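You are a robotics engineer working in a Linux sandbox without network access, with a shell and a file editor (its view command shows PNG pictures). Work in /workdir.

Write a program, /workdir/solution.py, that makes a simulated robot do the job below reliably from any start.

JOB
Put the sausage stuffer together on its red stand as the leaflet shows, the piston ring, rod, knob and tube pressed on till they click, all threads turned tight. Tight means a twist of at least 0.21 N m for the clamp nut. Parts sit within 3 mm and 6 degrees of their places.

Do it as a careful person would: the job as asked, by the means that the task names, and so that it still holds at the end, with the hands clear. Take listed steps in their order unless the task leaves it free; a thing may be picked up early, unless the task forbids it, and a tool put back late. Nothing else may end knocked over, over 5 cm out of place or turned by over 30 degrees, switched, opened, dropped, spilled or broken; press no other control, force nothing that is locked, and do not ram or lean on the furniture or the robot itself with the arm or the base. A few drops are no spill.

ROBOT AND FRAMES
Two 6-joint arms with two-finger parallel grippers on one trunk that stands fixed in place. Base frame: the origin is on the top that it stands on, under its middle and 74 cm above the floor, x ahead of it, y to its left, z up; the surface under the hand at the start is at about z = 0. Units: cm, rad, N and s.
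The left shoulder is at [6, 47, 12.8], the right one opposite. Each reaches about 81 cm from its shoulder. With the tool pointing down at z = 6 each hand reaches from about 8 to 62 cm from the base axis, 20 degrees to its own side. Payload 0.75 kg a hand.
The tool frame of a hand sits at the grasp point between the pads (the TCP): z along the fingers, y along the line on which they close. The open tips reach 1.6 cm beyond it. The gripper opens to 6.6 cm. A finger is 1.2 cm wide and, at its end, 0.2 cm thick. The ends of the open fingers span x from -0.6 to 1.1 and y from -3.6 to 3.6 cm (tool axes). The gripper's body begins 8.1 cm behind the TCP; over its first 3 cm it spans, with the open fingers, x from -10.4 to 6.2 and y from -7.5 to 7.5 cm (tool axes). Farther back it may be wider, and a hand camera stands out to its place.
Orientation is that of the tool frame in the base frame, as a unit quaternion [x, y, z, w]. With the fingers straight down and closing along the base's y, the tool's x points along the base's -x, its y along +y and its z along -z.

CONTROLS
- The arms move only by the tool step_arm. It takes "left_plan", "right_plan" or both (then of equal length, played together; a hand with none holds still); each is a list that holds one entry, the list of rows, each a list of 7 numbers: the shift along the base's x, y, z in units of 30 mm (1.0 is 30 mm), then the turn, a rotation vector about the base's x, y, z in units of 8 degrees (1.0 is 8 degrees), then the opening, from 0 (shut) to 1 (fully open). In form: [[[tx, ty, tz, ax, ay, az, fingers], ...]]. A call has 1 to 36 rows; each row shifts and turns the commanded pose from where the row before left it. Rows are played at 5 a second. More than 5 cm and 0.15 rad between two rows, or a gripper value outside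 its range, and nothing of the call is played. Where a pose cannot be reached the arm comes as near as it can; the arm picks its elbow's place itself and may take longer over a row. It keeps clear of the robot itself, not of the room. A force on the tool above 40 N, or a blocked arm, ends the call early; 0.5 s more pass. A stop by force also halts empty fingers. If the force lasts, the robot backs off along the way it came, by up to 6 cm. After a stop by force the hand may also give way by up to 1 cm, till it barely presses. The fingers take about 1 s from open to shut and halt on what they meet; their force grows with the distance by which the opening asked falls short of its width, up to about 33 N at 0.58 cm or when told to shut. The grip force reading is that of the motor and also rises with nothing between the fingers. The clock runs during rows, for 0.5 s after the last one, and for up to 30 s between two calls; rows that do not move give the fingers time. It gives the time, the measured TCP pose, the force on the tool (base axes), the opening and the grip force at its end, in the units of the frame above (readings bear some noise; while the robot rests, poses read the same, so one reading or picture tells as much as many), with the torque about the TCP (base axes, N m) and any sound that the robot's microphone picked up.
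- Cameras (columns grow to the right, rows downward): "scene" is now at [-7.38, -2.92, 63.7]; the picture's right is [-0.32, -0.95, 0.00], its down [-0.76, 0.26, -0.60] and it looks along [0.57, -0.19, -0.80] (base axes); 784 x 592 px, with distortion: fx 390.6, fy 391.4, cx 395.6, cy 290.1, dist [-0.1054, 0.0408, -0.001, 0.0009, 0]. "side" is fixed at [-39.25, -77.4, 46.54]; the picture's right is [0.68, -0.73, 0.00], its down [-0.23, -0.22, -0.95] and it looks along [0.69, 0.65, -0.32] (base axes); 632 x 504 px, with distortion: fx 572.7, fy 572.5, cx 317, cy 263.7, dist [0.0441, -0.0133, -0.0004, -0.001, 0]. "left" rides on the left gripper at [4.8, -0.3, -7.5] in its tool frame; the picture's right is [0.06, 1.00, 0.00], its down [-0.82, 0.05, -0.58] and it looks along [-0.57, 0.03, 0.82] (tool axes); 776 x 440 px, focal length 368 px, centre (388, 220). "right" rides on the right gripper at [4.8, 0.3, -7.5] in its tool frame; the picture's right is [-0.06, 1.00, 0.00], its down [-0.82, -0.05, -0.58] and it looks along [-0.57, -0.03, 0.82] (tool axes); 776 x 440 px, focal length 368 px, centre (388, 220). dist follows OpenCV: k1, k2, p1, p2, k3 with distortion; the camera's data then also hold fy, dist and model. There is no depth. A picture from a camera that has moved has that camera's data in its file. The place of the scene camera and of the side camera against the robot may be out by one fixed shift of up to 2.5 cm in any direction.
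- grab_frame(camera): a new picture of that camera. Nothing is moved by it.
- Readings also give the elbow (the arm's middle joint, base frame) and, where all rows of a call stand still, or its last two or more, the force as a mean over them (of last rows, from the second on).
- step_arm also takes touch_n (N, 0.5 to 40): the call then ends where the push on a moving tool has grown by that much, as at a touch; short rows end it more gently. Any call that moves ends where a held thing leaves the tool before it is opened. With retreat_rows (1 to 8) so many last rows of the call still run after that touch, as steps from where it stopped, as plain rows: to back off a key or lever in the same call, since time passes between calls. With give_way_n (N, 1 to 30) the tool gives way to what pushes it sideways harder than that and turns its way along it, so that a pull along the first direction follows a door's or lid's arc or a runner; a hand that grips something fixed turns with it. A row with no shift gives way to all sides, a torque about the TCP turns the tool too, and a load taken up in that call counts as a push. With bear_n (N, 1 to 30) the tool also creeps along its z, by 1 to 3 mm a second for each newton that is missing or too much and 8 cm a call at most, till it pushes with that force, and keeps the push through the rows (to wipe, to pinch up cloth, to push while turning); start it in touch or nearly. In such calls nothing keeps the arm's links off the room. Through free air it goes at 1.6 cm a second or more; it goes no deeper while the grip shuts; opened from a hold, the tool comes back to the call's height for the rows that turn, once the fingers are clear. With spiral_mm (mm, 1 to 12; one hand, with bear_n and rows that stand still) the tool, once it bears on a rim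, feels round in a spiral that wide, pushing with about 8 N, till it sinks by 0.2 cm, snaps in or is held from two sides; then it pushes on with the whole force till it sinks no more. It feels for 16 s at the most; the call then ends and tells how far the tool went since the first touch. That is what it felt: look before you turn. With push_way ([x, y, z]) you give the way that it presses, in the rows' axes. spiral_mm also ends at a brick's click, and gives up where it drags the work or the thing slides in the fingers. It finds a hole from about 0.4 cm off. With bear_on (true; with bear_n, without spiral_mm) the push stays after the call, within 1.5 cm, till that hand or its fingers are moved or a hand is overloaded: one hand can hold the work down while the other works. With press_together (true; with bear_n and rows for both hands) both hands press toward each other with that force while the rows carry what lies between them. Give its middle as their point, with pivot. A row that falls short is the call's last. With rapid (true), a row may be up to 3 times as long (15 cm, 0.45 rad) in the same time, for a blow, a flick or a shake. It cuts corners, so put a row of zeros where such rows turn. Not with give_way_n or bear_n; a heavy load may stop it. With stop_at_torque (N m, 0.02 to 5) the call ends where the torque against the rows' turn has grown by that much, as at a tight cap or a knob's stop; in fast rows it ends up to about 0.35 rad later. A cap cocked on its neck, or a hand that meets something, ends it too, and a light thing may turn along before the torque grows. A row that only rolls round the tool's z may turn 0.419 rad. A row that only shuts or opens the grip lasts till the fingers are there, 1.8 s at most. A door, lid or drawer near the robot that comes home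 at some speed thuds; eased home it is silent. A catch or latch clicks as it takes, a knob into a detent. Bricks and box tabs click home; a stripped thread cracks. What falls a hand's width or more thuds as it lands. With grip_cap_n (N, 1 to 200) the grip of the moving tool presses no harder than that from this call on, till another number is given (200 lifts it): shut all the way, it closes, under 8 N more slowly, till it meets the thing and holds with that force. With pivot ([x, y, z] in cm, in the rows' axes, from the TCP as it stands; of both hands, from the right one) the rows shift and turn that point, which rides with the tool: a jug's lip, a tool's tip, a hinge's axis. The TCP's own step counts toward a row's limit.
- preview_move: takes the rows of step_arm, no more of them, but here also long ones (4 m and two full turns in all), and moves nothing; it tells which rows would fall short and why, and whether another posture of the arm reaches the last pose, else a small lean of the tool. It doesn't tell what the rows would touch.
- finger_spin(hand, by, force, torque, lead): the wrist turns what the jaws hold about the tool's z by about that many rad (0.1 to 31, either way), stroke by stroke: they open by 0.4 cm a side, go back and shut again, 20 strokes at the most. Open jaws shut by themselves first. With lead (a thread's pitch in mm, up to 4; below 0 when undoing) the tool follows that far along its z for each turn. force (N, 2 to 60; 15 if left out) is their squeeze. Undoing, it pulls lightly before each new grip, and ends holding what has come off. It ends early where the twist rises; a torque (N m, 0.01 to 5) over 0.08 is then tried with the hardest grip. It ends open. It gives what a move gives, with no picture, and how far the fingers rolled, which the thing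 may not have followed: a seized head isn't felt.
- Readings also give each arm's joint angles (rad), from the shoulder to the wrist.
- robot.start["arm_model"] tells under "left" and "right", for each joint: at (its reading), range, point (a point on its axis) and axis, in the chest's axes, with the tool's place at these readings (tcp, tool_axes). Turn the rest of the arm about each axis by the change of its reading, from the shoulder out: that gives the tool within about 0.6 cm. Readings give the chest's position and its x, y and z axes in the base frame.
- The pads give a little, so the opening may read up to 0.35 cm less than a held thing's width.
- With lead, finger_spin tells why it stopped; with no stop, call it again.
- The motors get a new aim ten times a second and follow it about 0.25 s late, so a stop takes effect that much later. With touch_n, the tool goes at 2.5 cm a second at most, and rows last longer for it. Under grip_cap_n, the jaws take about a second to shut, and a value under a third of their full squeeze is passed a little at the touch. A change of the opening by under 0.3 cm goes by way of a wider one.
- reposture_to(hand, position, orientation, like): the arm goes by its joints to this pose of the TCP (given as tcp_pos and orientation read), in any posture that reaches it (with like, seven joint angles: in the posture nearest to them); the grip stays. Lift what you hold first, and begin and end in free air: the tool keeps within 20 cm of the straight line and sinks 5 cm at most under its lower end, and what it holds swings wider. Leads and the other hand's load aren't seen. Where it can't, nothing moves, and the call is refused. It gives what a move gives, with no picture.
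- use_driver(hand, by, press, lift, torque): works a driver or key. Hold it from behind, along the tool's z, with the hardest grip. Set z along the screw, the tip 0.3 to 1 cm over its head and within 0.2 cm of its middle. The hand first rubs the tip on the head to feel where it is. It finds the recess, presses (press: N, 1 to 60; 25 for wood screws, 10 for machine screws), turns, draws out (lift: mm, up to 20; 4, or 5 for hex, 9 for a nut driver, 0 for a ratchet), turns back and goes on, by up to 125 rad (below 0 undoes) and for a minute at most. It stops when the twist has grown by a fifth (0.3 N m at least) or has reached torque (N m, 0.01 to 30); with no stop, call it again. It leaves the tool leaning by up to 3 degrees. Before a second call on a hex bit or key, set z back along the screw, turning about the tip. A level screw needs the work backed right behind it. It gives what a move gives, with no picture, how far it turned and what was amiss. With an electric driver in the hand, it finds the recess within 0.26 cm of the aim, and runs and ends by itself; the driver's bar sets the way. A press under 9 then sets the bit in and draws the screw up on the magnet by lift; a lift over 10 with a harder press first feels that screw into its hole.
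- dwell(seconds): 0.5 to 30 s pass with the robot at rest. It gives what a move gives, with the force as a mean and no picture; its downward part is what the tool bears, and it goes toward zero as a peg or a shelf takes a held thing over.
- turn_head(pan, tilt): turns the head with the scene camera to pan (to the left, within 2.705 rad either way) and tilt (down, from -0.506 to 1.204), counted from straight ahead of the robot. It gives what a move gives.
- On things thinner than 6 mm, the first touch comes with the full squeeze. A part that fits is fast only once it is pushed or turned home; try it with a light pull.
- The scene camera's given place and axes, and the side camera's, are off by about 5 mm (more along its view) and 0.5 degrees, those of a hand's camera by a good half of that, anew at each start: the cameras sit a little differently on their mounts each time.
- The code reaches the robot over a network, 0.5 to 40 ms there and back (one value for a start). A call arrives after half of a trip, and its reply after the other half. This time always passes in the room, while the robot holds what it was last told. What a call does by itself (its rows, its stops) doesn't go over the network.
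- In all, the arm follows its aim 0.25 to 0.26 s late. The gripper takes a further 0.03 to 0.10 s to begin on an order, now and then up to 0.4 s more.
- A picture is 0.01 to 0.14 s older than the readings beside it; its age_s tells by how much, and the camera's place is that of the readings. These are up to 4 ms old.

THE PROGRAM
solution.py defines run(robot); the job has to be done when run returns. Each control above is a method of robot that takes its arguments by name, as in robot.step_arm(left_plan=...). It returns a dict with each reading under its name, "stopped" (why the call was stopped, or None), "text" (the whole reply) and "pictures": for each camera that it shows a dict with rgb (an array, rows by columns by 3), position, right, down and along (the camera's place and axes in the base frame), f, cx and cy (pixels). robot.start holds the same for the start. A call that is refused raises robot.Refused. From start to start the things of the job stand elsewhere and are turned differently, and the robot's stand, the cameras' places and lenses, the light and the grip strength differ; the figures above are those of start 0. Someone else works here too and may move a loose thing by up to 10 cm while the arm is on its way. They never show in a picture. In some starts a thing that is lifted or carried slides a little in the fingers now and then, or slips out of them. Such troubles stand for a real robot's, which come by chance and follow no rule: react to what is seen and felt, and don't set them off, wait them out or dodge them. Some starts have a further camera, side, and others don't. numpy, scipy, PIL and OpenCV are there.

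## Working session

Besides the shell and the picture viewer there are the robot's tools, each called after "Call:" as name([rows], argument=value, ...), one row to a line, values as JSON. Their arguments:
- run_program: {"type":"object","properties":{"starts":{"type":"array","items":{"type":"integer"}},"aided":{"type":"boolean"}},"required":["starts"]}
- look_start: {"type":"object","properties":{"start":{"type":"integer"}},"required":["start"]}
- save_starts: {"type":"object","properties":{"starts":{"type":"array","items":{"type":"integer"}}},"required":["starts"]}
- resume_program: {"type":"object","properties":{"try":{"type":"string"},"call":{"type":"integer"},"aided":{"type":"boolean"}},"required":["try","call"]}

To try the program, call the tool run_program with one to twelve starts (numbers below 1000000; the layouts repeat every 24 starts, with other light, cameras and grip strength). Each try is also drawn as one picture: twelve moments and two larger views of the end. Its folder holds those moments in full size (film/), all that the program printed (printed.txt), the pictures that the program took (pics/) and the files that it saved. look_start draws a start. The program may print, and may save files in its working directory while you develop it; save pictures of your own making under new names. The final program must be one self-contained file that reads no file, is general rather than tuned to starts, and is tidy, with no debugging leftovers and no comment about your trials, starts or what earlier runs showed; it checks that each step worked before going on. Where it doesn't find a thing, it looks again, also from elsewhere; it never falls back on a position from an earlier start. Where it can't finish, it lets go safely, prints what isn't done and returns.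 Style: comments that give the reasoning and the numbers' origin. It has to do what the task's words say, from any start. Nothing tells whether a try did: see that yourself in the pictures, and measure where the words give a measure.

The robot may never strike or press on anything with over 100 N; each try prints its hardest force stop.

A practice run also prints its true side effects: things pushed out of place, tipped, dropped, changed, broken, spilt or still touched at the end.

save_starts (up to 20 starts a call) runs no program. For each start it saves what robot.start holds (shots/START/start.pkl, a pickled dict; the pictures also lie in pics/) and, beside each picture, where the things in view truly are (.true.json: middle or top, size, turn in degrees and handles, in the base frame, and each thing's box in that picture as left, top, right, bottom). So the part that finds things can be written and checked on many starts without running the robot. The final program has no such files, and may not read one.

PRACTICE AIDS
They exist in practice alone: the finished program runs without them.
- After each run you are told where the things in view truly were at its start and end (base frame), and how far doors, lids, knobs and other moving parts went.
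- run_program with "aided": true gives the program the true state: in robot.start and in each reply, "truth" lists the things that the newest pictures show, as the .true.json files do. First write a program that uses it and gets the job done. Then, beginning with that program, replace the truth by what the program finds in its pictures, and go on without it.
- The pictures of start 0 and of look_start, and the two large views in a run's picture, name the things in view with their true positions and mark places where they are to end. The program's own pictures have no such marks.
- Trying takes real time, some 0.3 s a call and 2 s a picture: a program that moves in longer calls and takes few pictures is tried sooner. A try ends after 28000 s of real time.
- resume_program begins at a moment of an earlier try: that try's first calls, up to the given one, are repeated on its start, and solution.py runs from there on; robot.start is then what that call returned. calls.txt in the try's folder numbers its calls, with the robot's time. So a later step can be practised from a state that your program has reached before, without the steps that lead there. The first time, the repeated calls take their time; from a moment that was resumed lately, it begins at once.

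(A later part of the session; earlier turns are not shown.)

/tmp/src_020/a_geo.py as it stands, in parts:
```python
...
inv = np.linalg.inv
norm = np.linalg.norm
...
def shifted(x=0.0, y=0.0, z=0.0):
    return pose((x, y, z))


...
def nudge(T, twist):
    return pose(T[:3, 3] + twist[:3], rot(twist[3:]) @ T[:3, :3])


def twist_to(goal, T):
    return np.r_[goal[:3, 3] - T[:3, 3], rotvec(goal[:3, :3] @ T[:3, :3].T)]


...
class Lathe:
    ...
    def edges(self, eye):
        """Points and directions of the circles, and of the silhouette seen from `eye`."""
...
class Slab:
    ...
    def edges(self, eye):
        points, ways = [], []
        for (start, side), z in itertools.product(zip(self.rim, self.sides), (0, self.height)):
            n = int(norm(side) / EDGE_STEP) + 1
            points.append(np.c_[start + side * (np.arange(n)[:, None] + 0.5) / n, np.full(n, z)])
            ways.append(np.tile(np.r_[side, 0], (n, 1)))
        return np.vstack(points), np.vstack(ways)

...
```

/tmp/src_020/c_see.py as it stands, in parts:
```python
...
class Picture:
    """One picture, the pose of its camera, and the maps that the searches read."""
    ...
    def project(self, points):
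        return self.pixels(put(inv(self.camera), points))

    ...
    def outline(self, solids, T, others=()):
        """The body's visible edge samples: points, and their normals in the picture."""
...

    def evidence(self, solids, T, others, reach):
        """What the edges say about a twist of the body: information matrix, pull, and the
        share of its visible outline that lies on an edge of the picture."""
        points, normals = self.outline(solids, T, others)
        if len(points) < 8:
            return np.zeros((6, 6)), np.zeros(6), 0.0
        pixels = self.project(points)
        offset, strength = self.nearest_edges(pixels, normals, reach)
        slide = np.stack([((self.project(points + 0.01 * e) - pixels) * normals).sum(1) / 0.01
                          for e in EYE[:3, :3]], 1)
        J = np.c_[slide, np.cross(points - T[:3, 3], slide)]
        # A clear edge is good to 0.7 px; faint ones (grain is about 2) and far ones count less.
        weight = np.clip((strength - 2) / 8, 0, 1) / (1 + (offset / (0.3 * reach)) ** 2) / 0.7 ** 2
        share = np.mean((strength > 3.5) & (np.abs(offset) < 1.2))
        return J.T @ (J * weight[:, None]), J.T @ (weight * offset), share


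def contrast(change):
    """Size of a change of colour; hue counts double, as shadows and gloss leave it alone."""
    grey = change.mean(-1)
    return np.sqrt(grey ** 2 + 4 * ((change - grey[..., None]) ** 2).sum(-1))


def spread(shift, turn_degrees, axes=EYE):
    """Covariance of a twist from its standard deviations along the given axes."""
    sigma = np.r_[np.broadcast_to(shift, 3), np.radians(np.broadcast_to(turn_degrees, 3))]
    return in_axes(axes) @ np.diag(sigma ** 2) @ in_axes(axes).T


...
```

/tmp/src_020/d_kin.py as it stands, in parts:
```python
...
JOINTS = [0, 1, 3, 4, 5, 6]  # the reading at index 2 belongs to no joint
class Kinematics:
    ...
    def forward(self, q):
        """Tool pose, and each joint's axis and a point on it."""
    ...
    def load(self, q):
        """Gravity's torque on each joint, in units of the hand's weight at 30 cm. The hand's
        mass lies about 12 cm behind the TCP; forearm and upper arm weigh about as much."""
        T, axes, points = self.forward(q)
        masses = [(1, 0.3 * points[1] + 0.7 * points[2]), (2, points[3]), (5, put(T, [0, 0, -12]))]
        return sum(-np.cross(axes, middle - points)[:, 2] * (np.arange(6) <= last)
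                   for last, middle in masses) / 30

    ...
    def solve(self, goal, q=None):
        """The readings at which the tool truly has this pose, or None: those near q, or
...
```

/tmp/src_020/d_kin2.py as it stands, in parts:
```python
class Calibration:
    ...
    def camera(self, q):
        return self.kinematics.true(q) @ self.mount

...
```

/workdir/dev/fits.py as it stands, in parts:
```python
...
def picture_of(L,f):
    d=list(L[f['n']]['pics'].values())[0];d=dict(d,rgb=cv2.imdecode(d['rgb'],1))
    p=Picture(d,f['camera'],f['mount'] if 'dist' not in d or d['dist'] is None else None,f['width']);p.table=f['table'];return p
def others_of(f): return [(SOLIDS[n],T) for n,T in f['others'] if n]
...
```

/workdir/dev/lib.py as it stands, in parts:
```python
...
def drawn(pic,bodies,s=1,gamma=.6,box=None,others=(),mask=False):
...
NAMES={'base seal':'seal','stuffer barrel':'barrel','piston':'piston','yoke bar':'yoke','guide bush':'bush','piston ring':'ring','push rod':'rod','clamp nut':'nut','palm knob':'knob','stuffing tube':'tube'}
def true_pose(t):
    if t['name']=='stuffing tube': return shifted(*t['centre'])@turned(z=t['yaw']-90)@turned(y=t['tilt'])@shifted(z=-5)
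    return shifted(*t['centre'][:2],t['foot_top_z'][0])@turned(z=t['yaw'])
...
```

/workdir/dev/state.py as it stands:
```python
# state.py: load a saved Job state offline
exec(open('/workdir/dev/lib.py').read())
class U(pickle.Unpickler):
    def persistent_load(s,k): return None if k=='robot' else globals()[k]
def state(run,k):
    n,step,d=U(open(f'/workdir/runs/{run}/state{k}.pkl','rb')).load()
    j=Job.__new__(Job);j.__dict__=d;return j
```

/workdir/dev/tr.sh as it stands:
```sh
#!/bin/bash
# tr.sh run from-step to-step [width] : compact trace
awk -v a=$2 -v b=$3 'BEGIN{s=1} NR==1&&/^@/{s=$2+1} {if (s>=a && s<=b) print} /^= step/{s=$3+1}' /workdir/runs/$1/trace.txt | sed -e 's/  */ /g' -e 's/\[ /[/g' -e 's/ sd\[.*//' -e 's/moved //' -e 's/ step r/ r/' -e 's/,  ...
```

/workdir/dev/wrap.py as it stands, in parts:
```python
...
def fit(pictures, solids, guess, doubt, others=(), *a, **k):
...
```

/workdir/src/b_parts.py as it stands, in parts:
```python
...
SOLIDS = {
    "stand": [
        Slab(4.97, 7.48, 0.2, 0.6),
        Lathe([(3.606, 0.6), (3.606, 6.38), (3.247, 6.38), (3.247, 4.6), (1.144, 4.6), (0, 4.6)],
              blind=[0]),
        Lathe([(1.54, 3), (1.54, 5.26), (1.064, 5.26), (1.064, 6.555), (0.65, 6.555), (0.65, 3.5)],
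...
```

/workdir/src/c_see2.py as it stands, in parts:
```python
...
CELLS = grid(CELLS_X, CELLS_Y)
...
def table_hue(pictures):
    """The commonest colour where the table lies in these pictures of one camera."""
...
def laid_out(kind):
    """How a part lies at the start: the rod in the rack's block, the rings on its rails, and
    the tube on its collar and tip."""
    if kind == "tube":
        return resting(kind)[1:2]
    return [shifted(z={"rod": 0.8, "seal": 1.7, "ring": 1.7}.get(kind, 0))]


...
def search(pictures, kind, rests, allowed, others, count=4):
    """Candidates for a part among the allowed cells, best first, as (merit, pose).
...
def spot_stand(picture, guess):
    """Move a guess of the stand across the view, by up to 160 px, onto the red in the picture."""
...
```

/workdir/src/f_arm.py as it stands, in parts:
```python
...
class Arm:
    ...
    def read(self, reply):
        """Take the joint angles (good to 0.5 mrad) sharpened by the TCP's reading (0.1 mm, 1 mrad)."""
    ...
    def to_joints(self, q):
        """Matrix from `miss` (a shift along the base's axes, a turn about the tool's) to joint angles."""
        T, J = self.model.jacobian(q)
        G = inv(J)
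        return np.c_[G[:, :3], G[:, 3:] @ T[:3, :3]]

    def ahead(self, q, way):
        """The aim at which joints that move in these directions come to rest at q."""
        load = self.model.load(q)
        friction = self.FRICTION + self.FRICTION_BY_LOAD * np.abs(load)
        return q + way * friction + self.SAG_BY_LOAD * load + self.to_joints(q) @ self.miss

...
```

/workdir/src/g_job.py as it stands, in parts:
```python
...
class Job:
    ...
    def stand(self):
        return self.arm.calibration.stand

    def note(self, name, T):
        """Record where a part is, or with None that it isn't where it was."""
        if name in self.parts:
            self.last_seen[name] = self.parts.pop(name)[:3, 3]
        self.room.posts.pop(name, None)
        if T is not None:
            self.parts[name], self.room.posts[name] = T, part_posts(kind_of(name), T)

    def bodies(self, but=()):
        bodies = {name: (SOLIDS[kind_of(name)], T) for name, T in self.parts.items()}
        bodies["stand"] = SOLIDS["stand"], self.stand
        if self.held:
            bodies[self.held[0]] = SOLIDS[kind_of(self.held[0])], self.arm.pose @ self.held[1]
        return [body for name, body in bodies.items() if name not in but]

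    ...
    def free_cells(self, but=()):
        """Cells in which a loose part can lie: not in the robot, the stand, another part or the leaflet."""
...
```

```bash
cd /workdir; cat > dev/t10.py <<'E'
exec(open('/workdir/dev/state.py').read())
import glob
for run in sorted(glob.glob('/workdir/runs/021_start1*')):
    D=pickle.load(open(run+'/log.pkl','rb'))['log']
    j=state(run.split('/')[-1],1);a=j.arm;m=a.model
    L=[e for e in D if e['name']=='step_arm']
    for i,e in enumerate(L[:-8]):
        if e['r']['stopped']:
            q=np.array(e['r']['right_joint angles'])[JOINTS]
            # commanded pose after reset + later rows
            C=m.forward(q)[0];out=[];qp=q
            for f in L[i+1:i+14]:
                if f['r']['stopped']: break
                for r in f['kw']['right_plan'][0]: C=nudge(C,np.r_[np.array(r[:3])*3,np.radians(np.array(r[3:6])*8)])
                qn=np.array(f['r']['right_joint angles'])[JOINTS];d=qn-qp;qp=qn
                if abs(d[1])>0.008 and abs(d[2])>0.008 and f['r']['right_gripper_width']>3:
                    a.miss=np.zeros(6);E=m.forward(a.ahead(qn,np.sign(d)*(abs(d)>0.003)))[0]
                    out.append(np.round((C[:3,3]-E[:3,3])*10,0).astype(int).tolist())
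            if out: print(run[-3:],e['n'],e['r']['stopped'][17:40],out[:3])
    del D
E
python dev/t10.py | head -40; grep -h "stopped in" runs/021_start110/printed.txt runs/021_start110/calls.txt | head -3; python - <<'E'
import pickle
D=pickle.load(open('/workdir/runs/021_start110/log.pkl','rb'))['log']
print([e['r']['stopped'] for e in D if e['n']==337])
E
```

```text
100 323  (right hand): the torq [[1, -1, -7], [0, 2, -9]]
100 337  (right hand): the torq [[1, 0, -7], [0, 1, -7]]
100 376 (right hand): the torqu [[-1, 1, -17], [2, 1, -9], [1, 0, -9]]
103 321  (right hand): the torq [[1, 1, -10], [0, 0, -8], [0, 2, -9]]
103 344 (right hand): the torqu [[-1, 1, -7], [0, 1, -6]]
103 359 (right hand): the torqu [[2, 2, -10], [2, 1, -9], [1, 0, -9]]
104 302  (right hand): the torq [[0, 1, -10]]
104 316  (right hand): the torq [[0, 0, -6], [0, 1, -6]]
104 334 (right hand): the torqu [[1, -2, -11], [2, -1, -10], [2, -2, -10]]
105 30 (right hand): the force [[-4, -3, -14], [-8, -6, -50], [-2, 1, -9]]
108 104 (right hand): the force [[-4, -5, -10], [-3, -2, -7], [-3, -2, -7]]
108 380  (right hand): the forc [[0, -1, -12], [0, -2, -14], [0, -2, -14]]
108 661  (right hand): the torq [[1, -1, -9], [1, 1, -9]]
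108 676  (right hand): the torq [[1, -1, -6], [-1, 0, -7]]
110 322  (right hand): the torq [[1, -2, -8]]
111 657  (right hand): the torq [[1, 0, -9]]
111 672  (right hand): the torq [[0, 0, -6], [0, 2, -7]]
111 691 (right hand): the torqu [[0, 0, -9], [0, -1, -17], [1, 1, -8]]
['stopped in row 28 (right hand): the torque grew by the amount asked; the commanded pose is now the measured one']
```

```bash
cd /workdir; cat > dev/t11.py <<'E'
exec(open('/workdir/dev/state.py').read())
for s in 100,103,104,111:
    for k in 1,3,7,10,11,12:
        j=state(f'021_start{s}',k);a=j.arm
        print(s,k,(a.miss*[10,10,10,1e3,1e3,1e3]).round(0),'sag',(np.linalg.solve(a.to_joints(a.q),a.SAG_BY_LOAD*a.model.load(a.q))*[10,10,10,1e3,1e3,1e3]).round(0))
E
python dev/t11.py; ls runs/021_start109/pics | head -20; cat dev/t8.py | head -30
```

```text
100 1 [ 2.  0. -4.  0. 10. -3.] sag [-0. -0.  4. 11. -7.  3.]
100 3 [ 1. -0. -4.  3. 12.  4.] sag [  1.   1.  10.   6. -26.  -0.]
100 7 [-0. -1. -2.  1. 10. -0.] sag [ -1.  -1.  10.  19. -18.  -0.]
100 10 [-1. -1. -4. -6. 12. -3.] sag [ -1.  -1.  12. -10.  27.  -1.]
100 11 [ 1.  1. -5. -9.  3.  0.] sag [ -2.  -2.  12.  27. -11.  -1.]
100 12 [ -1.   1.  -9. -20.  11.  15.] sag [ -2.  -1.  10.  -1. -27.  -1.]
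103 1 [ 2.  0. -4.  5. 14. -2.] sag [-0. -0.  4. 11. -7.  3.]
103 3 [ 2.  1. -5.  0. 14. -0.] sag [  1.   1.  10.   1. -27.  -1.]
103 7 [ 2.  1. -1.  2. 10. -2.] sag [ -1.  -1.  10.  16. -21.  -1.]
103 10 [  2.   0.  -3. -10.   4.   1.] sag [ -1.  -2.  12. -10.  28.  -1.]
103 11 [ 0.  0. -4. -9.  6.  0.] sag [ -1.  -2.  12.  23. -18.  -1.]
103 12 [  0.   1.  -9. -19.  12.  12.] sag [ -1.  -2.  10.   1. -27.  -1.]
104 1 [ 1.  1. -3.  9. 12.  1.] sag [ 0.  0.  4. 10. -7.  3.]
104 3 [ 1.  1. -4.  5. 14. -0.] sag [  1.   1.  10.   2. -27.   1.]
104 7 [-0.  2. -3.  9. 13. -1.] sag [ -1.  -1.  10.  15. -22.   1.]
104 10 [-1.  2. -3. -6. 12. -8.] sag [ -1.  -2.  12. -10.  28.   1.]
104 11 [  0.   0.  -5. -10.   4.  -0.] sag [ -1.  -2.  12.  27. -11.   1.]
104 12 [  2.  -1.  -9. -23.  10.  14.] sag [ -1.  -2.  10.   0. -27.   1.]
111 1 [ 2. -1. -4.  6. 14.  2.] sag [-0. -0.  4. 12. -7.  3.]
111 3 [ 2.  1. -4.  2. 13.  1.] sag [  1.   1.  10.   2. -27.   0.]
111 7 [ 2. -1. -2.  6. 11. -0.] sag [ -1.  -1.  10.  15. -22.   0.]
111 10 [ 0.  4. -5. -9.  6. -2.] sag [ -1.  -2.  12. -10.  28.   0.]
111 11 [ -0.  -0.  -5. -11.   5.   0.] sag [ -1.  -2.  12.  27. -12.   0.]
111 12 [  1.  -0.  -9. -19.  12.  19.] sag [ -1.  -2.  10.   0. -27.   0.]
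000_left.json
000_left.png
000_right.json
000_right.png
000_scene.json
000_scene.png
000_side.json
000_side.png
002_right.json
002_right.png
005_right.json
005_right.png
007_right.json
007_right.png
009_right.json
009_right.png
012_right.json
012_right.png
014_right.json
014_right.png
exec(open('/workdir/dev/lib.py').read())
np.set_printoptions(precision=2)
def ik(K,G,q):
    for _ in range(5): T,J=K.jacobian(q);q=q+np.linalg.solve(J,twist_to(G,T))
    return q
for s in(6,9,22):
    L=pickle.load(open(f'runs/007_start{s}/log.pkl','rb'));r0=L[0]['r'];K=Kinematics(r0['arm_model']['right'],np.array(r0['chest position']));A=[];B=[];Q=[];Ms=[];Cc=[]
    for e in [e for e in L if e['kind']=='pic'][:17]:
        r=e['r'];q=np.array(r['right_joint angles'])[JOINTS];T=pose(r['right_tcp_pos'],Ro.from_quat(r['right_orientation']).as_matrix());p=Picture(e['pic']).camera;u,_,v=np.linalg.svd(p[:3,:3]);p[:3,:3]=u@v
        F=K.forward(q)[0];A.append(twist_to(T,F));B.append(twist_to(p,F@MOUNT));Cc.append(twist_to(p,T@MOUNT));Q.append(ik(K,p@inv(MOUNT),q))
    sc=[10,10,10,1e3,1e3,1e3]
    for n,X in(('tcp-fk',A),('cam-fk',B),('cam-tcp',Cc)): print(s,n,np.mean(X,0)*sc,np.std(X,0)*sc)
    st=2*np.pi/4096;print('  grid strength cam',np.abs(np.exp(2j*np.pi*np.array(Q)/st).mean(0)),'joint',np.abs(np.exp(2j*np.pi*np.array([np.array(e['r']['right_joint angles'])[JOINTS] for e in L if e['kind']=='move'])/st).mean(0)),np.angle(np.exp(2j*np.pi*np.array([np.array(e['r']['right_joint angles'])[JOINTS] for e in L if e['kind']=='move'])/st).mean(0)),np.angle(np.exp(2j*np.pi*K.rest/st)))
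```

```bash
cd /workdir; cat > dev/survey.py <<'E'
# replay the survey's pictures of a run offline
exec(open('/workdir/dev/state.py').read())
def survey_pictures(run):
    D=pickle.load(open(f'/workdir/runs/{run}/log.pkl','rb'));j=state(run,1);a=j.arm;n1=U(open(f'/workdir/runs/{run}/state1.pkl','rb')).load()[0]
    P=[];dec=lambda d:dict(d,rgb=cv2.imdecode(d['rgb'],1))
    for e in D['log']:
        if e['n']>n1: break
        if e['name']=='step_arm': a.read(e['r'])
        if e['name']=='grab_frame' and 'right' in e['pics']:
            p=Picture(dec(e['pics']['right']),a.calibration.camera(a.q),a.calibration.mount,a.width);p.table=a.table;P.append(p)
    scene=Picture(dec(D['log'][0]['pics']['scene']));scene.table=table_hue([scene])
    T=fit([scene],SOLIDS["stand"],spot_stand(scene,j.stand),spread(1.5,0.5),(),(6,4,3,2,2))[0];scene.camera=j.stand@inv(T)@scene.camera
    return j,P+[scene],D['log'][0]['r'].get('truth')
if __name__=='__main__':
    j,P,truth=survey_pictures(sys.argv[1]);kind=sys.argv[2]
    print([(t['name'],t['centre']) for t in truth if kind in t['name']])
    j.note(kind,None)
    for m,T in search(P,kind,laid_out(kind),j.free_cells(),j.bodies()): print(round(m,2),T[:3,3])
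    t=[t for t in truth if kind in t['name']][0];c=min([np.array([x,y,0]) for x in (35.9,30.9) for y in (-20.78,-15.78)],key=lambda c:norm(c-j.stand[:3,3]))
    G=j.stand@shifted(*-c)@true_pose(t);ims=[]
    for p in P:
        ims.append(drawn(p,[(SOLIDS[kind],G)],1,box=110))
    ims+=[ims[0]*0]*(-len(ims)%6);cv2.imwrite('v/a.png',np.vstack([np.hstack(ims[i:i+6]) for i in range(0,len(ims),6)]))
    print(j.free_cells()[norm(CELLS-G[:2,3],axis=1).argmin()],G[:3,3])
E
python dev/survey.py 021_start109 rod
```

```text
[('push rod', [46.3, -45.6, 8.3])]
0.33 [ 44.91 -46.33   1.13]
0.27 [ 0.18 -4.56  0.83]
0.23 [ 47.61 -47.25   0.86]
0.19 [ 42.66 -45.55   0.81]
True [ 46.16 -46.64   0.8 ]
```

View /workdir/v/a.png

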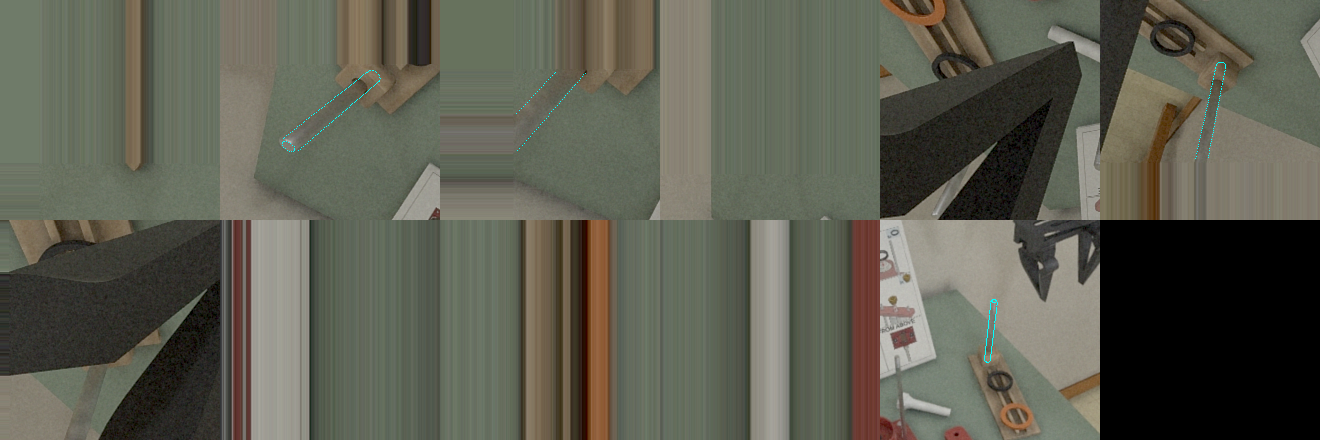

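```bash
cd /workdir; dev/tr.sh 021_start108 4 4 170 | grep -v -e measure_held -e "fit loose" -e sight_stand | head -64 | sed -e 's/ q6.*g[0-9.]* //'; grep -h "has been moved" runs/0{1,2}*/trace.txt | sort | uniq -c
```

```text
> pick [ring]
 #66 t101.0 r19 p[32.02 -45.91 6.54] F[1.5 -0.2 5.3] Mz0.06
 #67 pic truth [(ring [-4.52 -25.55 2.1] 0 82.0)]
 fit confirm ring share 0.27 mm[0.59 -0.28 0.01] deg[-0.03 0.02 -0.01] at[-4.34 -25.75 1.46] axis[-0.02 0.12]
ring: the ring has been moved
> pick [ring]
> hunt [ring]
 #68 t103.1 r7 p[24.3 -45.26 20.26] F[2.0 -1.3 -7.2] Mz0.01
 #69 pic truth [(ring [-4.52 -25.55 2.1] 0 82.0)]
 hunt []
 #70 t106.1 r12 p[29.22 -52.23 20.08] F[-8.5 4.6 -4.9] Mz-0.01
 #71 pic truth [(ring [-4.52 -25.55 2.1] 0 82.0)]
 hunt [(np.float64(0.8) array([31.68 -47.02 1.47])) (np.float64(0.39) array([31.76 -46.95 0.83]))]
 #72 t108.7 r8 p[31.7 -45.59 6.57] F[2.6 -0.7 5.9] Mz0.01
 #73 pic truth [(ring [-4.52 -25.55 2.1] 0 82.0)]
 fit confirm ring share 0.72 mm[0.91 0.95 0.35] deg[-0. -0.16 -0.02] at[-4.77 -25.46 1.5 ] axis[-0.18 -0.02]
 #74 t109.7 r2 p[31.78 -45.65 4.54] F[1.8 -0.3 5.9] Mz0.05
 #75 t111.0 r4 p[31.68 -45.81 4.52] F[0.4 0.0 4.4] Mz0.0
 settled [-0.64 0.09 -0.24]
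 #76 t112.0 r2 p[31.74 -45.92 3.65] F[1.6 -0.4 6.3] Mz0.01
 #77 t113.4 r2 p[31.74 -45.95 3.63] F[3.0 -0.1 0.3] Mz0.01
 #78 t114.7 r4 p[31.69 -45.82 6.09] F[-0.1 0.9 -9.1] Mz-0.06
> bring [4 5.6]
 #79 pic truth [(ring [-4.52 -25.65 4.6] 2 82.0) (believed [-4.77 -25.51 4.3])]
 fit firm ring share 0.78 mm[-0.24 -0.16 0.72] deg[-1.08 0.61 0.01] at[-4.79 -25.52 4.02] axis[0.87 1.09]
 #80 t122.5 r32 p[35.73 -20.72 12.49] F[1.2 1.8 5.8] Mz0.05
> enter [0.76]
 #81 pic truth [(ring [-0.02 -0.05 10.6] 0 107.0) (believed [-0.1 0.1 10.53])]
 fit firm ring share 0.80 mm[-0.16 -0.28 0.73] deg[-1.33 0.27 0.01] at[-0.1 0.1 10.18] axis[0.4 0.01]
 #82 t123.9 r3 p[35.74 -20.87 9.4] F[1.7 1.7 5.9] Mz0.03
 #83 t125.2 r4 p[35.77 -20.85 9.52] F[2.9 1.9 5.1] Mz0.04
 #84 t126.5 r4 p[35.94 -20.73 9.37] F[1.9 1.2 4.1] Mz0.06
 #85 t128.0 r4 p[35.91 -20.73 9.16] F[2.1 0.8 4.7] Mz0.03
 #86 t129.3 r4 p[35.89 -20.89 9.2] F[3.3 1.1 5.9] Mz0.02
 #87 t130.6 r4 p[35.88 -20.77 9.34] F[3.0 1.3 4.9] Mz0.04
 settled [0.52 -0.08 0.26]
 #88 t132.0 r4 p[35.9 -20.71 8.62] F[2.1 -0.2 15.0] Mz0.06
 lower to -0.09: 0.45 aside(base) [0.65 0.84 -0. ]
 #89 t133.3 r4 p[35.78 -20.76 9.9] F[-1.2 -1.5 -8.2] Mz-0.01
 lower to 1.76: 1.73 aside(base) [-0.24 -0.11 0. ]
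 #90 pic truth [(ring [-0.02 -0.05 8.0] 9 107.0) (believed [-0.1 0.08 7.95])]
 fit firm ring share 0.79 mm[-0.13 -0.26 0.66] deg[-1.2 0.29 0.01] at[-0.1 0.08 7.59] axis[0.18 -0.16]
 #91 t134.5 r2 p[35.9 -20.73 9.53] F[17.9 15.5 0.6] Mz0.41
 #92 t135.8 r4 p[35.91 -20.68 9.51] F[8.8 9.6 8.6] Mz0.35
 #93 t137.1 r4 p[35.87 -20.68 9.59] F[7.6 8.9 9.4] Mz0.31
 #94 t138.5 r4 p[35.86 -20.63 9.48] F[6.3 10.7 10.7] Mz0.33
 #95 t139.8 r4 p[35.82 -20.66 9.51] F[6.4 11.2 10.1] Mz0.4
 #96 t141.1 r4 p[35.85 -20.63 9.46] F[11.5 17.2 12.2] Mz0.42
 #97 t142.5 r4 p[35.83 -20.67 9.51] F[9.6 14.0 11.3] Mz0.48
 #98 t143.8 r4 p[35.83 -20.65 9.5] F[11.7 17.7 13.5] Mz0.58
 #99 t145.1 r4 p[35.81 -20.64 9.42] F[16.4 22.0 12.4] Mz0.67
 settled [-0.32 4.76 0.39]
 #100 t146.4 r4 p[35.97 -20.55 9.12] F[10.0 22.4 21.2] Mz0.5
 lower to -0.09: 0.91 aside(base) [1.27 6.05 -0.01]
 #101 t147.6 r3 p[35.51 -20.64 9.44] F[10.5 24.0 -23.9] Mz1.19
 lower to 1.76: 1.21 aside(base) [-3.42 4.34 0.01]
 #102 pic truth [(ring [-0.42 0.45 7.5] 1 109.0) (believed [-0.43 0.52 7.5])]
 fit firm ring share 0.77 mm[-0.02 -0.01 -0.03] deg[-0.28 0.36 -0.02] at[-0.43 0.52 7.14] axis[0.79 0.24]
 #103 t148.5 r1 p[35.7 -20.56 9.5] F[21.6 31.0 -0.5] Mz0.7
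 #104 t149.5 r4 p[35.66 -20.59 9.52] F[-2.1 -1.2 -0.7] Mz0.09| stopped in row 3 : the force on the tool passed its limit at 43 N (the readings are 
ring: the arm ran into something
> lay_down []
 #105 t157.8 r36 p[15.02 -11.66 16.84] F[0.9 1.6 3.7] Mz0.0
 #106 t160.2 r9 p[13.17 -11.63 7.13] F[0.4 3.4 4.9] Mz0.03
      3 barrel: the barrel has been moved
      1 ring: the ring has been moved
      1 rod: the rod has been moved
```

```bash
cd /workdir; cat > dev/moved.py <<'E'
# moves of loose things that the hand wasn't near
import sys,glob,pickle,numpy as np
for run in sorted(glob.glob('/workdir/runs/'+sys.argv[1]+'*')):
    try: D=pickle.load(open(run+'/log.pkl','rb'))['log']
    except Exception: continue
    seen={};out=[]
    for e in D:
        T=e['r'].get('truth')
        if not T: continue
        if 'right_tcp_pos' in e['r']: tcp=np.array(e['r']['right_tcp_pos'])
        for t in T:
            if t['name']=='leaflet' or 'candle' in t['name']: continue
            c=np.array(t['centre']);k=seen.setdefault(t['name'],[])
            if not any(np.linalg.norm(c-p)<1 for p in k):
                if k and c[2]<9 and np.linalg.norm(c[:2]-tcp[:2])>1 and not(t['name']=='clamp nut' and len(k)==1) and min(np.hypot(c[0]-x,c[1]-y) for x in(35.9,30.9) for y in(-20.78,-15.78))>2 and min(abs(c[2]-p[2]) for p in k)<0.5: out.append((e['n'],t['name'],k[0].tolist(),c.tolist()))
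                k.append(c)
    print(run[-12:],out[:4])
E
python dev/moved.py 02 | cut -c1-300; python dev/moved.py 01 | cut -c1-300
```

```text
s/020_start0 [(30, 'antler sleeve', [25.4, 11.5, 1.7], [39.4, 11.5, 1.7]), (30, 'antler sleeve', [25.4, 11.5, 1.7], [32.4, 11.5, 1.7]), (43, 'drip pan', [25.4, 19.7, 0.6], [34.4, 19.7, 0.6])]
s/020_start1 [(28, 'antler sleeve', [20.4, 16.5, 1.7], [34.4, 16.5, 1.7]), (28, 'antler sleeve', [20.4, 16.5, 1.7], [27.4, 16.5, 1.7])]
s/020_start3 [(35, 'antler sleeve', [25.4, 11.5, 1.7], [32.4, 11.5, 1.7]), (35, 'antler sleeve', [25.4, 11.5, 1.7], [39.4, 11.5, 1.7]), (35, 'drip pan', [25.4, 19.7, 0.6], [34.4, 19.7, 0.6])]
s/020_start4 [(38, 'antler sleeve', [25.4, 11.5, 1.7], [32.4, 11.5, 1.7]), (38, 'antler sleeve', [25.4, 11.5, 1.7], [39.4, 11.5, 1.7])]
s/020_start7 [(28, 'antler sleeve', [20.4, 16.5, 1.7], [34.4, 16.5, 1.7]), (28, 'antler sleeve', [20.4, 16.5, 1.7], [27.4, 16.5, 1.7]), (68, 'push rod', [40.3, -38.4, 8.3], [40.3, -40.0, 8.7]), (89, 'drip pan', [29.4, 24.7, 0.6], [38.4, 24.7, 0.6])]
s/020_start9 [(28, 'antler sleeve', [34.4, 16.5, 1.7], [27.4, 16.5, 1.7]), (35, 'antler sleeve', [34.4, 16.5, 1.7], [20.4, 16.5, 1.7]), (35, 'drip pan', [20.4, 24.7, 0.6], [29.4, 24.7, 0.6])]
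021_start100 [(44, 'antler sleeve', [25.4, 11.5, 1.7], [32.4, 11.5, 1.7]), (44, 'antler sleeve', [25.4, 11.5, 1.7], [39.4, 11.5, 1.7]), (125, 'drip pan', [43.4, 19.7, 0.6], [34.4, 19.7, 0.6]), (151, 'drip pan', [43.4, 19.7, 0.6], [25.4, 19.7, 0.6])]
021_start101 [(39, 'antler sleeve', [20.4, 16.5, 1.7], [27.4, 16.5, 1.7]), (39, 'antler sleeve', [20.4, 16.5, 1.7], [34.4, 16.5, 1.7])]
021_start102 [(11, 'antler sleeve', [25.4, 16.5, 1.7], [32.4, 16.5, 1.7]), (28, 'antler sleeve', [25.4, 16.5, 1.7], [39.4, 16.5, 1.7]), (177, 'drip pan', [43.4, 24.7, 0.6], [34.4, 24.7, 0.6])]
021_start103 [(11, 'antler sleeve', [20.4, 16.5, 1.7], [27.4, 16.5, 1.7]), (31, 'antler sleeve', [20.4, 16.5, 1.7], [34.4, 16.5, 1.7]), (98, 'drip pan', [29.4, 24.7, 0.6], [38.4, 24.7, 0.6]), (392, 'drip pan', [29.4, 24.7, 0.6], [20.4, 24.7, 0.6])]
021_start104 [(89, 'antler sleeve', [34.4, 16.5, 1.7], [27.4, 16.5, 1.7]), (89, 'antler sleeve', [34.4, 16.5, 1.7], [20.4, 16.5, 1.7]), (138, 'drip pan', [38.4, 24.7, 0.6], [29.4, 24.7, 0.6]), (164, 'drip pan', [38.4, 24.7, 0.6], [20.4, 24.7, 0.6])]
021_start105 [(28, 'antler sleeve', [20.4, 16.5, 1.7], [34.4, 16.5, 1.7]), (28, 'antler sleeve', [20.4, 16.5, 1.7], [27.4, 16.5, 1.7]), (47, 'drip pan', [20.4, 24.7, 0.6], [29.4, 24.7, 0.6])]
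021_start106 [(43, 'antler sleeve', [39.4, 16.5, 1.7], [32.4, 16.5, 1.7]), (47, 'drip pan', [43.4, 24.7, 0.6], [34.4, 24.7, 0.6])]
021_start107 [(9, 'antler sleeve', [25.4, 16.5, 1.7], [32.4, 16.5, 1.7]), (11, 'antler sleeve', [25.4, 16.5, 1.7], [39.4, 16.5, 1.7])]
021_start108 [(29, 'antler sleeve', [25.4, 11.5, 1.7], [39.4, 11.5, 1.7]), (29, 'antler sleeve', [25.4, 11.5, 1.7], [32.4, 11.5, 1.7]), (149, 'drip pan', [25.4, 19.7, 0.6], [34.4, 19.7, 0.6])]
021_start109 [(43, 'antler sleeve', [25.4, 16.5, 1.7], [32.4, 16.5, 1.7]), (43, 'antler sleeve', [25.4, 16.5, 1.7], [39.4, 16.5, 1.7]), (43, 'drip pan', [25.4, 24.7, 0.6], [34.4, 24.7, 0.6])]
021_start110 [(43, 'antler sleeve', [27.4, 11.5, 1.7], [20.4, 11.5, 1.7]), (43, 'antler sleeve', [27.4, 11.5, 1.7], [34.4, 11.5, 1.7]), (43, 'drip pan', [20.4, 19.7, 0.6], [29.4, 19.7, 0.6]), (96, 'drip pan', [20.4, 19.7, 0.6], [38.4, 19.7, 0.6])]
021_start111 [(11, 'antler sleeve', [20.4, 16.5, 1.7], [27.4, 16.5, 1.7]), (29, 'antler sleeve', [20.4, 16.5, 1.7], [34.4, 16.5, 1.7])]
022_start101 [(200, 'antler sleeve', [27.4, 16.5, 1.7], [34.4, 16.5, 1.7]), (200, 'antler sleeve', [27.4, 16.5, 1.7], [20.4, 16.5, 1.7])]
s/010_start0 [(34, 'antler sleeve', [25.4, 11.5, 1.7], [39.4, 11.5, 1.7]), (34, 'antler sleeve', [25.4, 11.5, 1.7], [32.4, 11.5, 1.7]), (47, 'drip pan', [25.4, 19.7, 0.6], [34.4, 19.7, 0.6])]
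s/010_start9 [(33, 'antler sleeve', [27.4, 16.5, 1.7], [34.4, 16.5, 1.7]), (44, 'antler sleeve', [27.4, 16.5, 1.7], [20.4, 16.5, 1.7]), (44, 'drip pan', [20.4, 24.7, 0.6], [29.4, 24.7, 0.6])]
s/011_start0 []
s/012_start0 []
s/012_start9 []
s/013_start0 []
s/014_start0 [(30, 'antler sleeve', [25.4, 11.5, 1.7], [39.4, 11.5, 1.7]), (30, 'antler sleeve', [25.4, 11.5, 1.7], [32.4, 11.5, 1.7]), (43, 'drip pan', [25.4, 19.7, 0.6], [34.4, 19.7, 0.6]), (286, 'stuffing tube', [43.2, -35.6, 1.2], [22.2, -21.2, 2.2])]
s/014_start3 [(43, 'antler sleeve', [25.4, 11.5, 1.7], [32.4, 11.5, 1.7]), (43, 'antler sleeve', [25.4, 11.5, 1.7], [39.4, 11.5, 1.7]), (43, 'drip pan', [25.4, 19.7, 0.6], [34.4, 19.7, 0.6])]
s/014_start9 [(28, 'antler sleeve', [27.4, 16.5, 1.7], [34.4, 16.5, 1.7]), (41, 'antler sleeve', [27.4, 16.5, 1.7], [20.4, 16.5, 1.7]), (41, 'drip pan', [20.4, 24.7, 0.6], [29.4, 24.7, 0.6])]
s/015_start0 [(169, 'antler sleeve', [32.4, 11.5, 1.7], [25.4, 11.5, 1.7]), (169, 'antler sleeve', [32.4, 11.5, 1.7], [39.4, 11.5, 1.7]), (171, 'drip pan', [25.4, 19.7, 0.6], [34.4, 19.7, 0.6])]
s/016_start0 [(169, 'antler sleeve', [32.4, 11.5, 1.7], [25.4, 11.5, 1.7]), (169, 'antler sleeve', [32.4, 11.5, 1.7], [39.4, 11.5, 1.7]), (169, 'drip pan', [25.4, 19.7, 0.6], [34.4, 19.7, 0.6])]
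s/017_start0 [(169, 'antler sleeve', [32.4, 11.5, 1.7], [25.4, 11.5, 1.7]), (169, 'antler sleeve', [32.4, 11.5, 1.7], [39.4, 11.5, 1.7]), (169, 'drip pan', [25.4, 19.7, 0.6], [34.4, 19.7, 0.6]), (225, 'drip pan', [25.4, 19.7, 0.6], [43.4, 19.7, 0.6])]
```

```bash
cd /workdir; grep -n -B9 -m1 "left the tool" runs/014_start3/trace.txt | cut -c1-230 | sed -e 's/  */ /g'; grep -l "left the tool" runs/*/trace.txt runs/*/printed.txt; cat > dev/shares.py <<'E'
import sys,re,glob,collections,numpy as np
S=collections.defaultdict(list)
for run in sorted(glob.glob('/workdir/runs/'+sys.argv[1]+'*')):
    for l in open(run+'/trace.txt'):
        m=re.match(r"\s+fit (\w+) (\w+) share (\S+)",l)
        if m and m.group(1) in sys.argv[2].split(','): S[m.group(1),m.group(2)].append(float(m.group(3)))
for k,v in sorted(S.items()): v=np.sort(v);print(k,len(v),v[:5],np.median(v))
E
python dev/shares.py 021 check,confirm,sight_stand
```

```text
24- #25 t41.3 step r4 p[22.0, -43.98, 4.39] F[-0.8, -1.5, 7.5] w6.61 g0.1 
25- settled 2 [-0.96 -0.45 -0.28]
26- #26 t42.2 step r2 p[21.92, -44.04, 3.45] F[-1.2, 0.8, 7.0] w6.61 g0.1 
27- at grasp [-0.15 0.14 0.53]
28- #27 t43.3 step r2 p[21.89, -44.07, 3.36] F[-3.8, 0.0, 9.0] w5.74 g32.5 
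29- #28 t44.6 step r4 p[22.06, -43.99, 5.98] F[2.6, -1.0, -9.0] w5.74 g32.7 
30-> bring [4.5, 6.6] cpu10
31- #29 pic truth [('seal', [-13.61, -23.31, 4.5], 0)]
32- fit measure_held seal share 0.70 moved mm[ 0.22 0.19 -0.9 ] deg[ 0.02 -1.32 -0.06] at[-13.97 -23.53 4.26] axis[-2.24 -0.54] sd[0.05 0.03 0.12]
33: #30 t48.8 step r31 p[31.41, -36.28, 21.17] F[9.6, 4.4, 4.2] w0.17 g0.0 heard: thud | stopped in row 15 (right hand): the held thing left the tool; the commanded pose is now the measured one
runs/014_start3/trace.txt
('check', 'barrel') 8 [0.53 0.53 0.57 0.57 0.57] 0.57
('check', 'bush') 7 [0.88 0.88 0.89 0.93 0.95] 0.93
('check', 'knob') 4 [0.74 0.87 0.89 0.95] 0.88
('check', 'nut') 27 [0.68 0.69 0.7  0.7  0.7 ] 0.76
('check', 'piston') 27 [0.81 0.82 0.84 0.85 0.85] 0.87
('check', 'ring') 8 [0.76 0.8  0.8  0.81 0.82] 0.815
('check', 'rod') 23 [0.55 0.57 0.62 0.63 0.65] 0.71
('check', 'seal') 12 [0.81 0.82 0.84 0.84 0.84] 0.855
('check', 'tube') 4 [0.6  0.8  0.81 0.84] 0.805
('check', 'yoke') 8 [0.25 0.34 0.91 0.93 0.93] 0.93
('confirm', 'barrel') 11 [0.28 0.28 0.36 0.55 0.55] 0.56
('confirm', 'bush') 12 [0.8  0.86 0.89 0.9  0.91] 0.92
('confirm', 'knob') 4 [0.92 0.92 0.98 0.99] 0.95
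('confirm', 'nut') 12 [0.57 0.58 0.6  0.6  0.62] 0.625
('confirm', 'piston') 12 [0.83 0.85 0.85 0.85 0.88] 0.89
('confirm', 'ring') 19 [0.27 0.72 0.72 0.73 0.74] 0.77
('confirm', 'rod') 8 [0.81 0.82 0.82 0.83 0.84] 0.835
('confirm', 'seal') 12 [0.83 0.83 0.85 0.85 0.87] 0.87
('confirm', 'tube') 5 [0.48 0.52 0.67 0.76 0.81] 0.67
('confirm', 'yoke') 8 [0.99 0.99 1.   1.   1.  ] 1.0
('sight_stand', 'stand') 360 [0. 0. 0. 0. 0.] 0.9
```

```bash
cd /workdir; cat > dev/t12.py <<'E'
import sys;sys.argv=['x']
exec(open('/workdir/dev/fits.py').read().split("if __name__")[0])
import collections
R=collections.defaultdict(list)
for run in sorted(glob.glob('/workdir/runs/021*')):
    L,F=load(run.split('/')[-1])
    for f in F:
        if f['who']=='confirm' and f['n']:
            p=picture_of(L,f);row=[]
            for d in spread([.3,.3,.03],[.2,.2,3]),spread([.3,.3,.15],[.2,.2,3]),spread([.3,.3,.2],[.5,.5,3]):
                T,s,_=fit([p],SOLIDS[f['name']],f['guess'],d,others_of(f),(16,12,8,6,4,3,2));row+=[s,T[2,3]]
            # robustness to a displaced guess
            ok=[]
            for k in range(6):
                G=nudge(f['guess'],np.r_[.5*np.cos(k*1.05),.5*np.sin(k*1.05),.15*(-1)**k,0,0,0])
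                T2,s2,_=fit([p],SOLIDS[f['name']],G,d,others_of(f),(16,12,8,6,4,3,2));ok.append(norm(T2[:3,3]-T[:3,3])<.1)
            R[f['name']].append(row+[np.mean(ok)])
for k,v in R.items(): v=np.array(v);print(k,len(v),'min share',v[:,[0,2,4]].min(0),'mean',v[:,[0,2,4]].mean(0),'z mean',v[:,[1,3,5]].mean(0),'sd',v[:,[1,3,5]].std(0),'conv',v[:,6].mean().round(2))
E
python dev/t12.py
```

```text
seal 12 min share [0.83 0.82 0.85] mean [0.87 0.87 0.89] z mean [1.7  1.71 1.69] sd [0.06 0.06 0.06] conv 0.6
piston 12 min share [0.83 0.83 0.84] mean [0.88 0.88 0.88] z mean [-0.07 -0.09 -0.09] sd [0.07 0.09 0.09] conv 0.26
ring 19 min share [0.27 0.28 0.26] mean [0.75 0.76 0.75] z mean [1.56 1.57 1.55] sd [0.35 0.35 0.35] conv 0.14
rod 8 min share [0.81 0.8  0.84] mean [0.84 0.84 0.88] z mean [0.78 0.84 0.99] sd [0.08 0.11 0.15] conv 0.62
barrel 11 min share [0.28 0.3  0.31] mean [0.5  0.5  0.51] z mean [0.03 0.   0.01] sd [0.07 0.07 0.06] conv 0.11
yoke 8 min share [0.99 0.98 0.99] mean [1. 1. 1.] z mean [0.01 0.03 0.05] sd [0.11 0.16 0.16] conv 0.92
bush 12 min share [0.8  0.84 0.85] mean [0.91 0.92 0.93] z mean [-0.07 -0.15 -0.15] sd [0.09 0.13 0.14] conv 0.57
nut 12 min share [0.57 0.57 0.58] mean [0.65 0.67 0.67] z mean [-0.03 -0.09 -0.09] sd [0.07 0.13 0.13] conv 0.63
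knob 4 min share [0.92 0.98 0.89] mean [0.95 0.99 0.95] z mean [-0.07 -0.11 -0.14] sd [0.08 0.13 0.13] conv 0.88
tube 5 min share [0.48 0.47 0.45] mean [0.65 0.66 0.68] z mean [1.68 1.67 1.67] sd [0.11 0.14 0.15] conv 0.63
```

```bash
cd /workdir; mkdir -p /tmp/src_021; cp src/*.py /tmp/src_021/; python - <<'E'
p='/workdir/src/c_see.py';s=open(p).read()
s=s.replace('''    def evidence(self, solids, T, others, reach):''','''    def support(self, solids, T, others, twists):
        """For each of these twists of the body, how well its outline lies on blurred edges."""
        points, normals = self.outline(solids, T, others)
        pixels = self.project(points + twists[:, None, :3] + np.cross(twists[:, None, 3:], points - T[:3, 3]))
        blurred = cv2.GaussianBlur(self.fine, (0, 0), 1.5)
        change = sum(self.read(slope, pixels) * normals[:, [k]]
                     for k, slope in enumerate(np.gradient(blurred, axis=(1, 0))))
        return (np.minimum(contrast(change), 2.5) * self.read(self.open, pixels)).sum(1)

    def evidence(self, solids, T, others, reach):''')
s=s.rstrip()+'''


def seek(picture, solids, guess, doubt, others):
    """Fit a body that may lie too far from the guess for the nearest edges to be its own:
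    start from the best of many poses within the doubt. Returns its pose and share."""
    twists = np.random.default_rng(0).normal(size=(1500, 6)) @ np.linalg.cholesky(doubt).T
    best = twists[np.argsort(-picture.support(solids, guess, others, twists))[:4]]
    starts = [guess] + [nudge(guess, twist) for twist in best]
    fits = [fit([picture], solids, guess, doubt, others, (6, 5, 4, 3, 2, 2), start) for start in starts]
    return max(fits, key=lambda f: f[1])[:2]


'''
open(p,'w').write(s)
E
cat > dev/t12.py <<'E'
import sys,time;sys.argv=['x']
exec(open('/workdir/dev/fits.py').read().split("if __name__")[0])
import collections
R=collections.defaultdict(list)
for run in sorted(glob.glob('/workdir/runs/021*'))[::1]:
    L,F=load(run.split('/')[-1])
    for f in F:
        if f['who']=='confirm' and f['n']:
            p=picture_of(L,f);d=spread([.45,.45,.1],[.3,.3,3]);t=time.time()
            T,s=seek(p,SOLIDS[f['name']],f['guess'],d,others_of(f));t=time.time()-t
            ok=[];bad=[0]
            for k in range(4):
                r=(.5,.9)[k%2];G=nudge(T,np.r_[r*np.cos(k*1.9),r*np.sin(k*1.9),.12*(-1)**(k//2),0,0,0])
                T2,s2=seek(p,SOLIDS[f['name']],G,d,others_of(f));ok.append(norm(T2[:2,3]-T[:2,3])<.12)
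                if not ok[-1]: bad.append(s2)
            G=nudge(T,np.r_[3.3,1,0,0,0,0]);far=seek(p,SOLIDS[f['name']],G,d,others_of(f))[1]
            R[f['name']].append([s,T[2,3],np.mean(ok[::2]),np.mean(ok[1::2]),max(bad),t,far])
for k,v in R.items(): v=np.array(v);print(k,len(v),'share',v[:,0].min().round(2),v[:,0].mean().round(2),'z',v[:,1].mean().round(2),v[:,1].std().round(2),'conv',v[:,2:4].mean(0),'bad',v[:,4].max().round(2),'t',v[:,5].mean().round(2),'far',np.sort(v[:,6])[-3:])
E
python dev/t12.py
```

```text
seal 12 share 0.82 0.88 z 1.7 0.06 conv [1. 1.] bad 0.0 t 0.15 far [0.23 0.25 0.3 ]
piston 12 share 0.84 0.88 z -0.08 0.09 conv [1. 1.] bad 0.0 t 0.18 far [0.13 0.14 0.16]
ring 19 share 0.76 0.81 z 1.57 0.35 conv [1. 1.] bad 0.0 t 0.15 far [0.32 0.36 0.36]
rod 8 share 0.8 0.86 z 0.84 0.08 conv [1. 1.] bad 0.0 t 0.13 far [0.29 0.38 0.43]
barrel 11 share 0.55 0.57 z -0.03 0.07 conv [1. 1.] bad 0.0 t 0.14 far [0.21 0.38 0.41]
yoke 8 share 0.99 1.0 z 0.04 0.15 conv [1. 1.] bad 0.0 t 0.15 far [0.38 0.38 0.52]
bush 12 share 0.85 0.93 z -0.14 0.13 conv [1. 1.] bad 0.0 t 0.11 far [0.16 0.16 0.17]
nut 12 share 0.57 0.72 z -0.11 0.13 conv [1. 1.] bad 0.0 t 0.11 far [0.14 0.17 0.52]
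knob 4 share 0.98 0.99 z -0.1 0.14 conv [1. 1.] bad 0.0 t 0.11 far [0.15 0.16 0.18]
tube 5 share 0.56 0.7 z 1.64 0.14 conv [0.9 0.7] bad 0.61 t 0.11 far [0.33 0.44 0.53]
```

```bash
cd /workdir; cat > dev/t13.py <<'E'
import sys;sys.argv=['x']
exec(open('/workdir/dev/fits.py').read().split("if __name__")[0])
import collections
R=collections.defaultdict(list)
for run in sorted(glob.glob('/workdir/runs/021*')):
    L,F=load(run.split('/')[-1]);seen=collections.Counter();last=None
    for f in F:
        if f['who']=='confirm': k=0
        if f['who']=='firm' and f['n']:
            k+=1
            if k==2:
                tool=f['camera']@inv(f['mount']);d=twist_to(f['T'],f['guess']);Rt=tool[:3,:3].T
                tr=[t for t in L[f['n']]['r']['truth'] if NAMES.get(t['name'])==f['name']]
                tr=max(tr,key=lambda t:t['centre'][2]) if f['name']!='nut' else min(tr,key=lambda t:norm(np.array(t['centre'])-f['T'][:3,3])) if tr else None
                if tr: R[f['name']].append([*(Rt@d[:3]*10),*np.degrees(Rt@d[3:]),tr['tilt'],np.degrees(np.arccos(abs(f['T'][2,2]))),np.degrees(np.arccos(abs(f['guess'][2,2])))])
for k,v in R.items():
    v=np.array(v);print(k,len(v),'mean',v[:,:6].mean(0),'sd',v[:,:6].std(0));print('   true',v[:,6].astype(int),'fit',v[:,7].round(1),'prior',v[:,8].round(1))
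E
python dev/t13.py; grep -h "fit check piston" runs/021*/trace.txt | sed -e 's/.*at\[/[/' -e 's/axis.*//' | tr -s ' ' | tr '\n' ' '
```

```text
seal 12 mean [-0.25  0.07  0.28  0.13 -1.24  0.01] sd [0.27 0.14 0.2  0.26 0.37 0.03]
   true [2 2 2 2 2 0 3 2 2 2 2 2] fit [0.6 1.  0.4 0.4 0.5 1.2 0.9 0.4 0.5 0.1 0.3 0.4] prior [1.7 1.2 1.2 1.7 1.6 0.2 2.  1.5 1.2 1.2 1.2 1.6]
piston 11 mean [-0.07  0.09 -0.94 -0.11 -0.47  0.01] sd [0.61 0.12 0.61 0.08 0.48 0.02]
   true [0 1 1 1 2 1 2 1 1 1 1] fit [0.4 0.4 0.1 0.8 0.1 0.5 0.8 0.5 0.3 0.4 0.3] prior [0.3 0.2 0.1 0.5 1.3 1.2 1.3 1.1 1.  0.7 1. ]
ring 11 mean [-0.19  0.11 -1.06 -0.22 -0.16  0.02] sd [0.3  0.19 0.68 0.83 1.1  0.02]
   true [1 2 1 1 2 1 0 0 0 1 1] fit [0.8 1.4 1.  0.8 1.6 1.  0.3 0.4 0.5 0.9 1.2] prior [1.4 1.1 0.8 0.6 1.2 1.5 0.2 1.3 0.2 2.1 2.8]
rod 8 mean [ 1.05  0.2  -0.95 -0.1  -0.22  0.01] sd [0.47 0.6  0.98 0.38 0.39 0.02]
   true [1 0 0 1 0 1 1 0] fit [0.4 0.2 0.  0.2 0.1 0.4 0.2 0.8] prior [0.4 0.2 0.1 0.9 0.5 0.5 0.7 0.5]
barrel 8 mean [-0.11  0.06 -0.01  0.02 -0.29  0.01] sd [0.86 0.25 0.65 0.16 0.2  0.08]
   true [1 1 0 0 1 1 1 1] fit [0.4 0.8 0.1 0.4 0.4 0.  0.3 0.1] prior [0.9 1.  0.3 0.2 0.3 0.6 0.8 0.4]
yoke 8 mean [ 0.02  0.19 -0.37 -0.36 -0.36  0.08] sd [0.09 0.1  0.88 0.33 0.2  0.17]
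   true [0 1 0 0 0 0 1 0] fit [0.5 0.3 0.2 0.1 0.3 0.4 0.4 0.2] prior [0.4 1.3 0.7 0.3 0.2 0.7 0.8 0.2]
bush 12 mean [ 0.01  0.1  -0.15 -0.   -0.03  0.04] sd [0.56 0.15 0.59 0.17 0.81 0.05]
   true [0 2 1 0 0 1 0 0 0 0 0 0] fit [0.5 0.5 0.3 0.5 0.4 0.4 0.4 0.2 0.3 0.3 0.4 0.1] prior [0.1 2.  0.5 0.2 0.4 0.9 0.1 0.1 0.3 0.3 0.4 0.4]
nut 12 mean [-0.34  0.12  0.22 -0.41  0.57  0.04] sd [0.51 0.19 0.63 0.48 1.6  0.12]
   true [1 1 1 1 0 0 1 1 1 2 1 1] fit [1.4 0.3 1.5 1.2 0.3 0.3 1.8 2.  0.7 0.4 1.3 0.7] prior [1.  0.7 1.1 1.  0.3 0.6 1.  0.6 0.9 2.1 0.6 0.5]
knob 4 mean [-0.46  0.08 -1.33  0.43 -0.86  0.07] sd [0.09 0.05 0.26 0.05 0.27 0.01]
   true [1 1 2 1] fit [0.9 0.2 0.5 0.4] prior [1.4 0.7 1.8 0.9]
tube 4 mean [-0.57 -0.06  0.55  0.06 -0.52  0.11] sd [0.79 0.29 1.24 0.12 0.71 0.29]
   true [90 94 92 89] fit [89.9 88.4 89.1 89.9] prior [89.6 89.5 88.5 89.1]
[-0.06 -0.04 5.15]  [ 0.01 -0.04 5.1 ]  [ 0.01 -0.07 5.12]  [ 0. -0.31 5.13]  [ 0.05 -0.27 5.1 ]  [ 0.09 -0.27 5.14]  [ 0.13 -0.05 5.11]  [0.16 0. 5.14]  [ 0.03 -0.02 5.16]  [-0.1 -0.06 5.15]  [-0.1 -0.03 5.12]  [-0.08 -0.06 5.16]  [-0.11 -0.02 5.17]  [-0.04 0.03 5.15]  [-0.06 -0.03 5.19]  [ 0.04 -0.05 5.11]  [ 0.04 -0.03 5.14]  [-0.08 0.08 5.11]  [-0.11 0.12 5.05]  [-0.05 -0.01 5.14]  [-0.07 -0.01 5.15]  [-0.06 -0.04 5.1 ]  [-0.08 0. 5.05]  [-0.06 -0.09 5.07]  [ 0.01 -0.03 5.15]  [ 0.01 -0.04 5.13]  [-0.05 -0.03 5.14]  
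```

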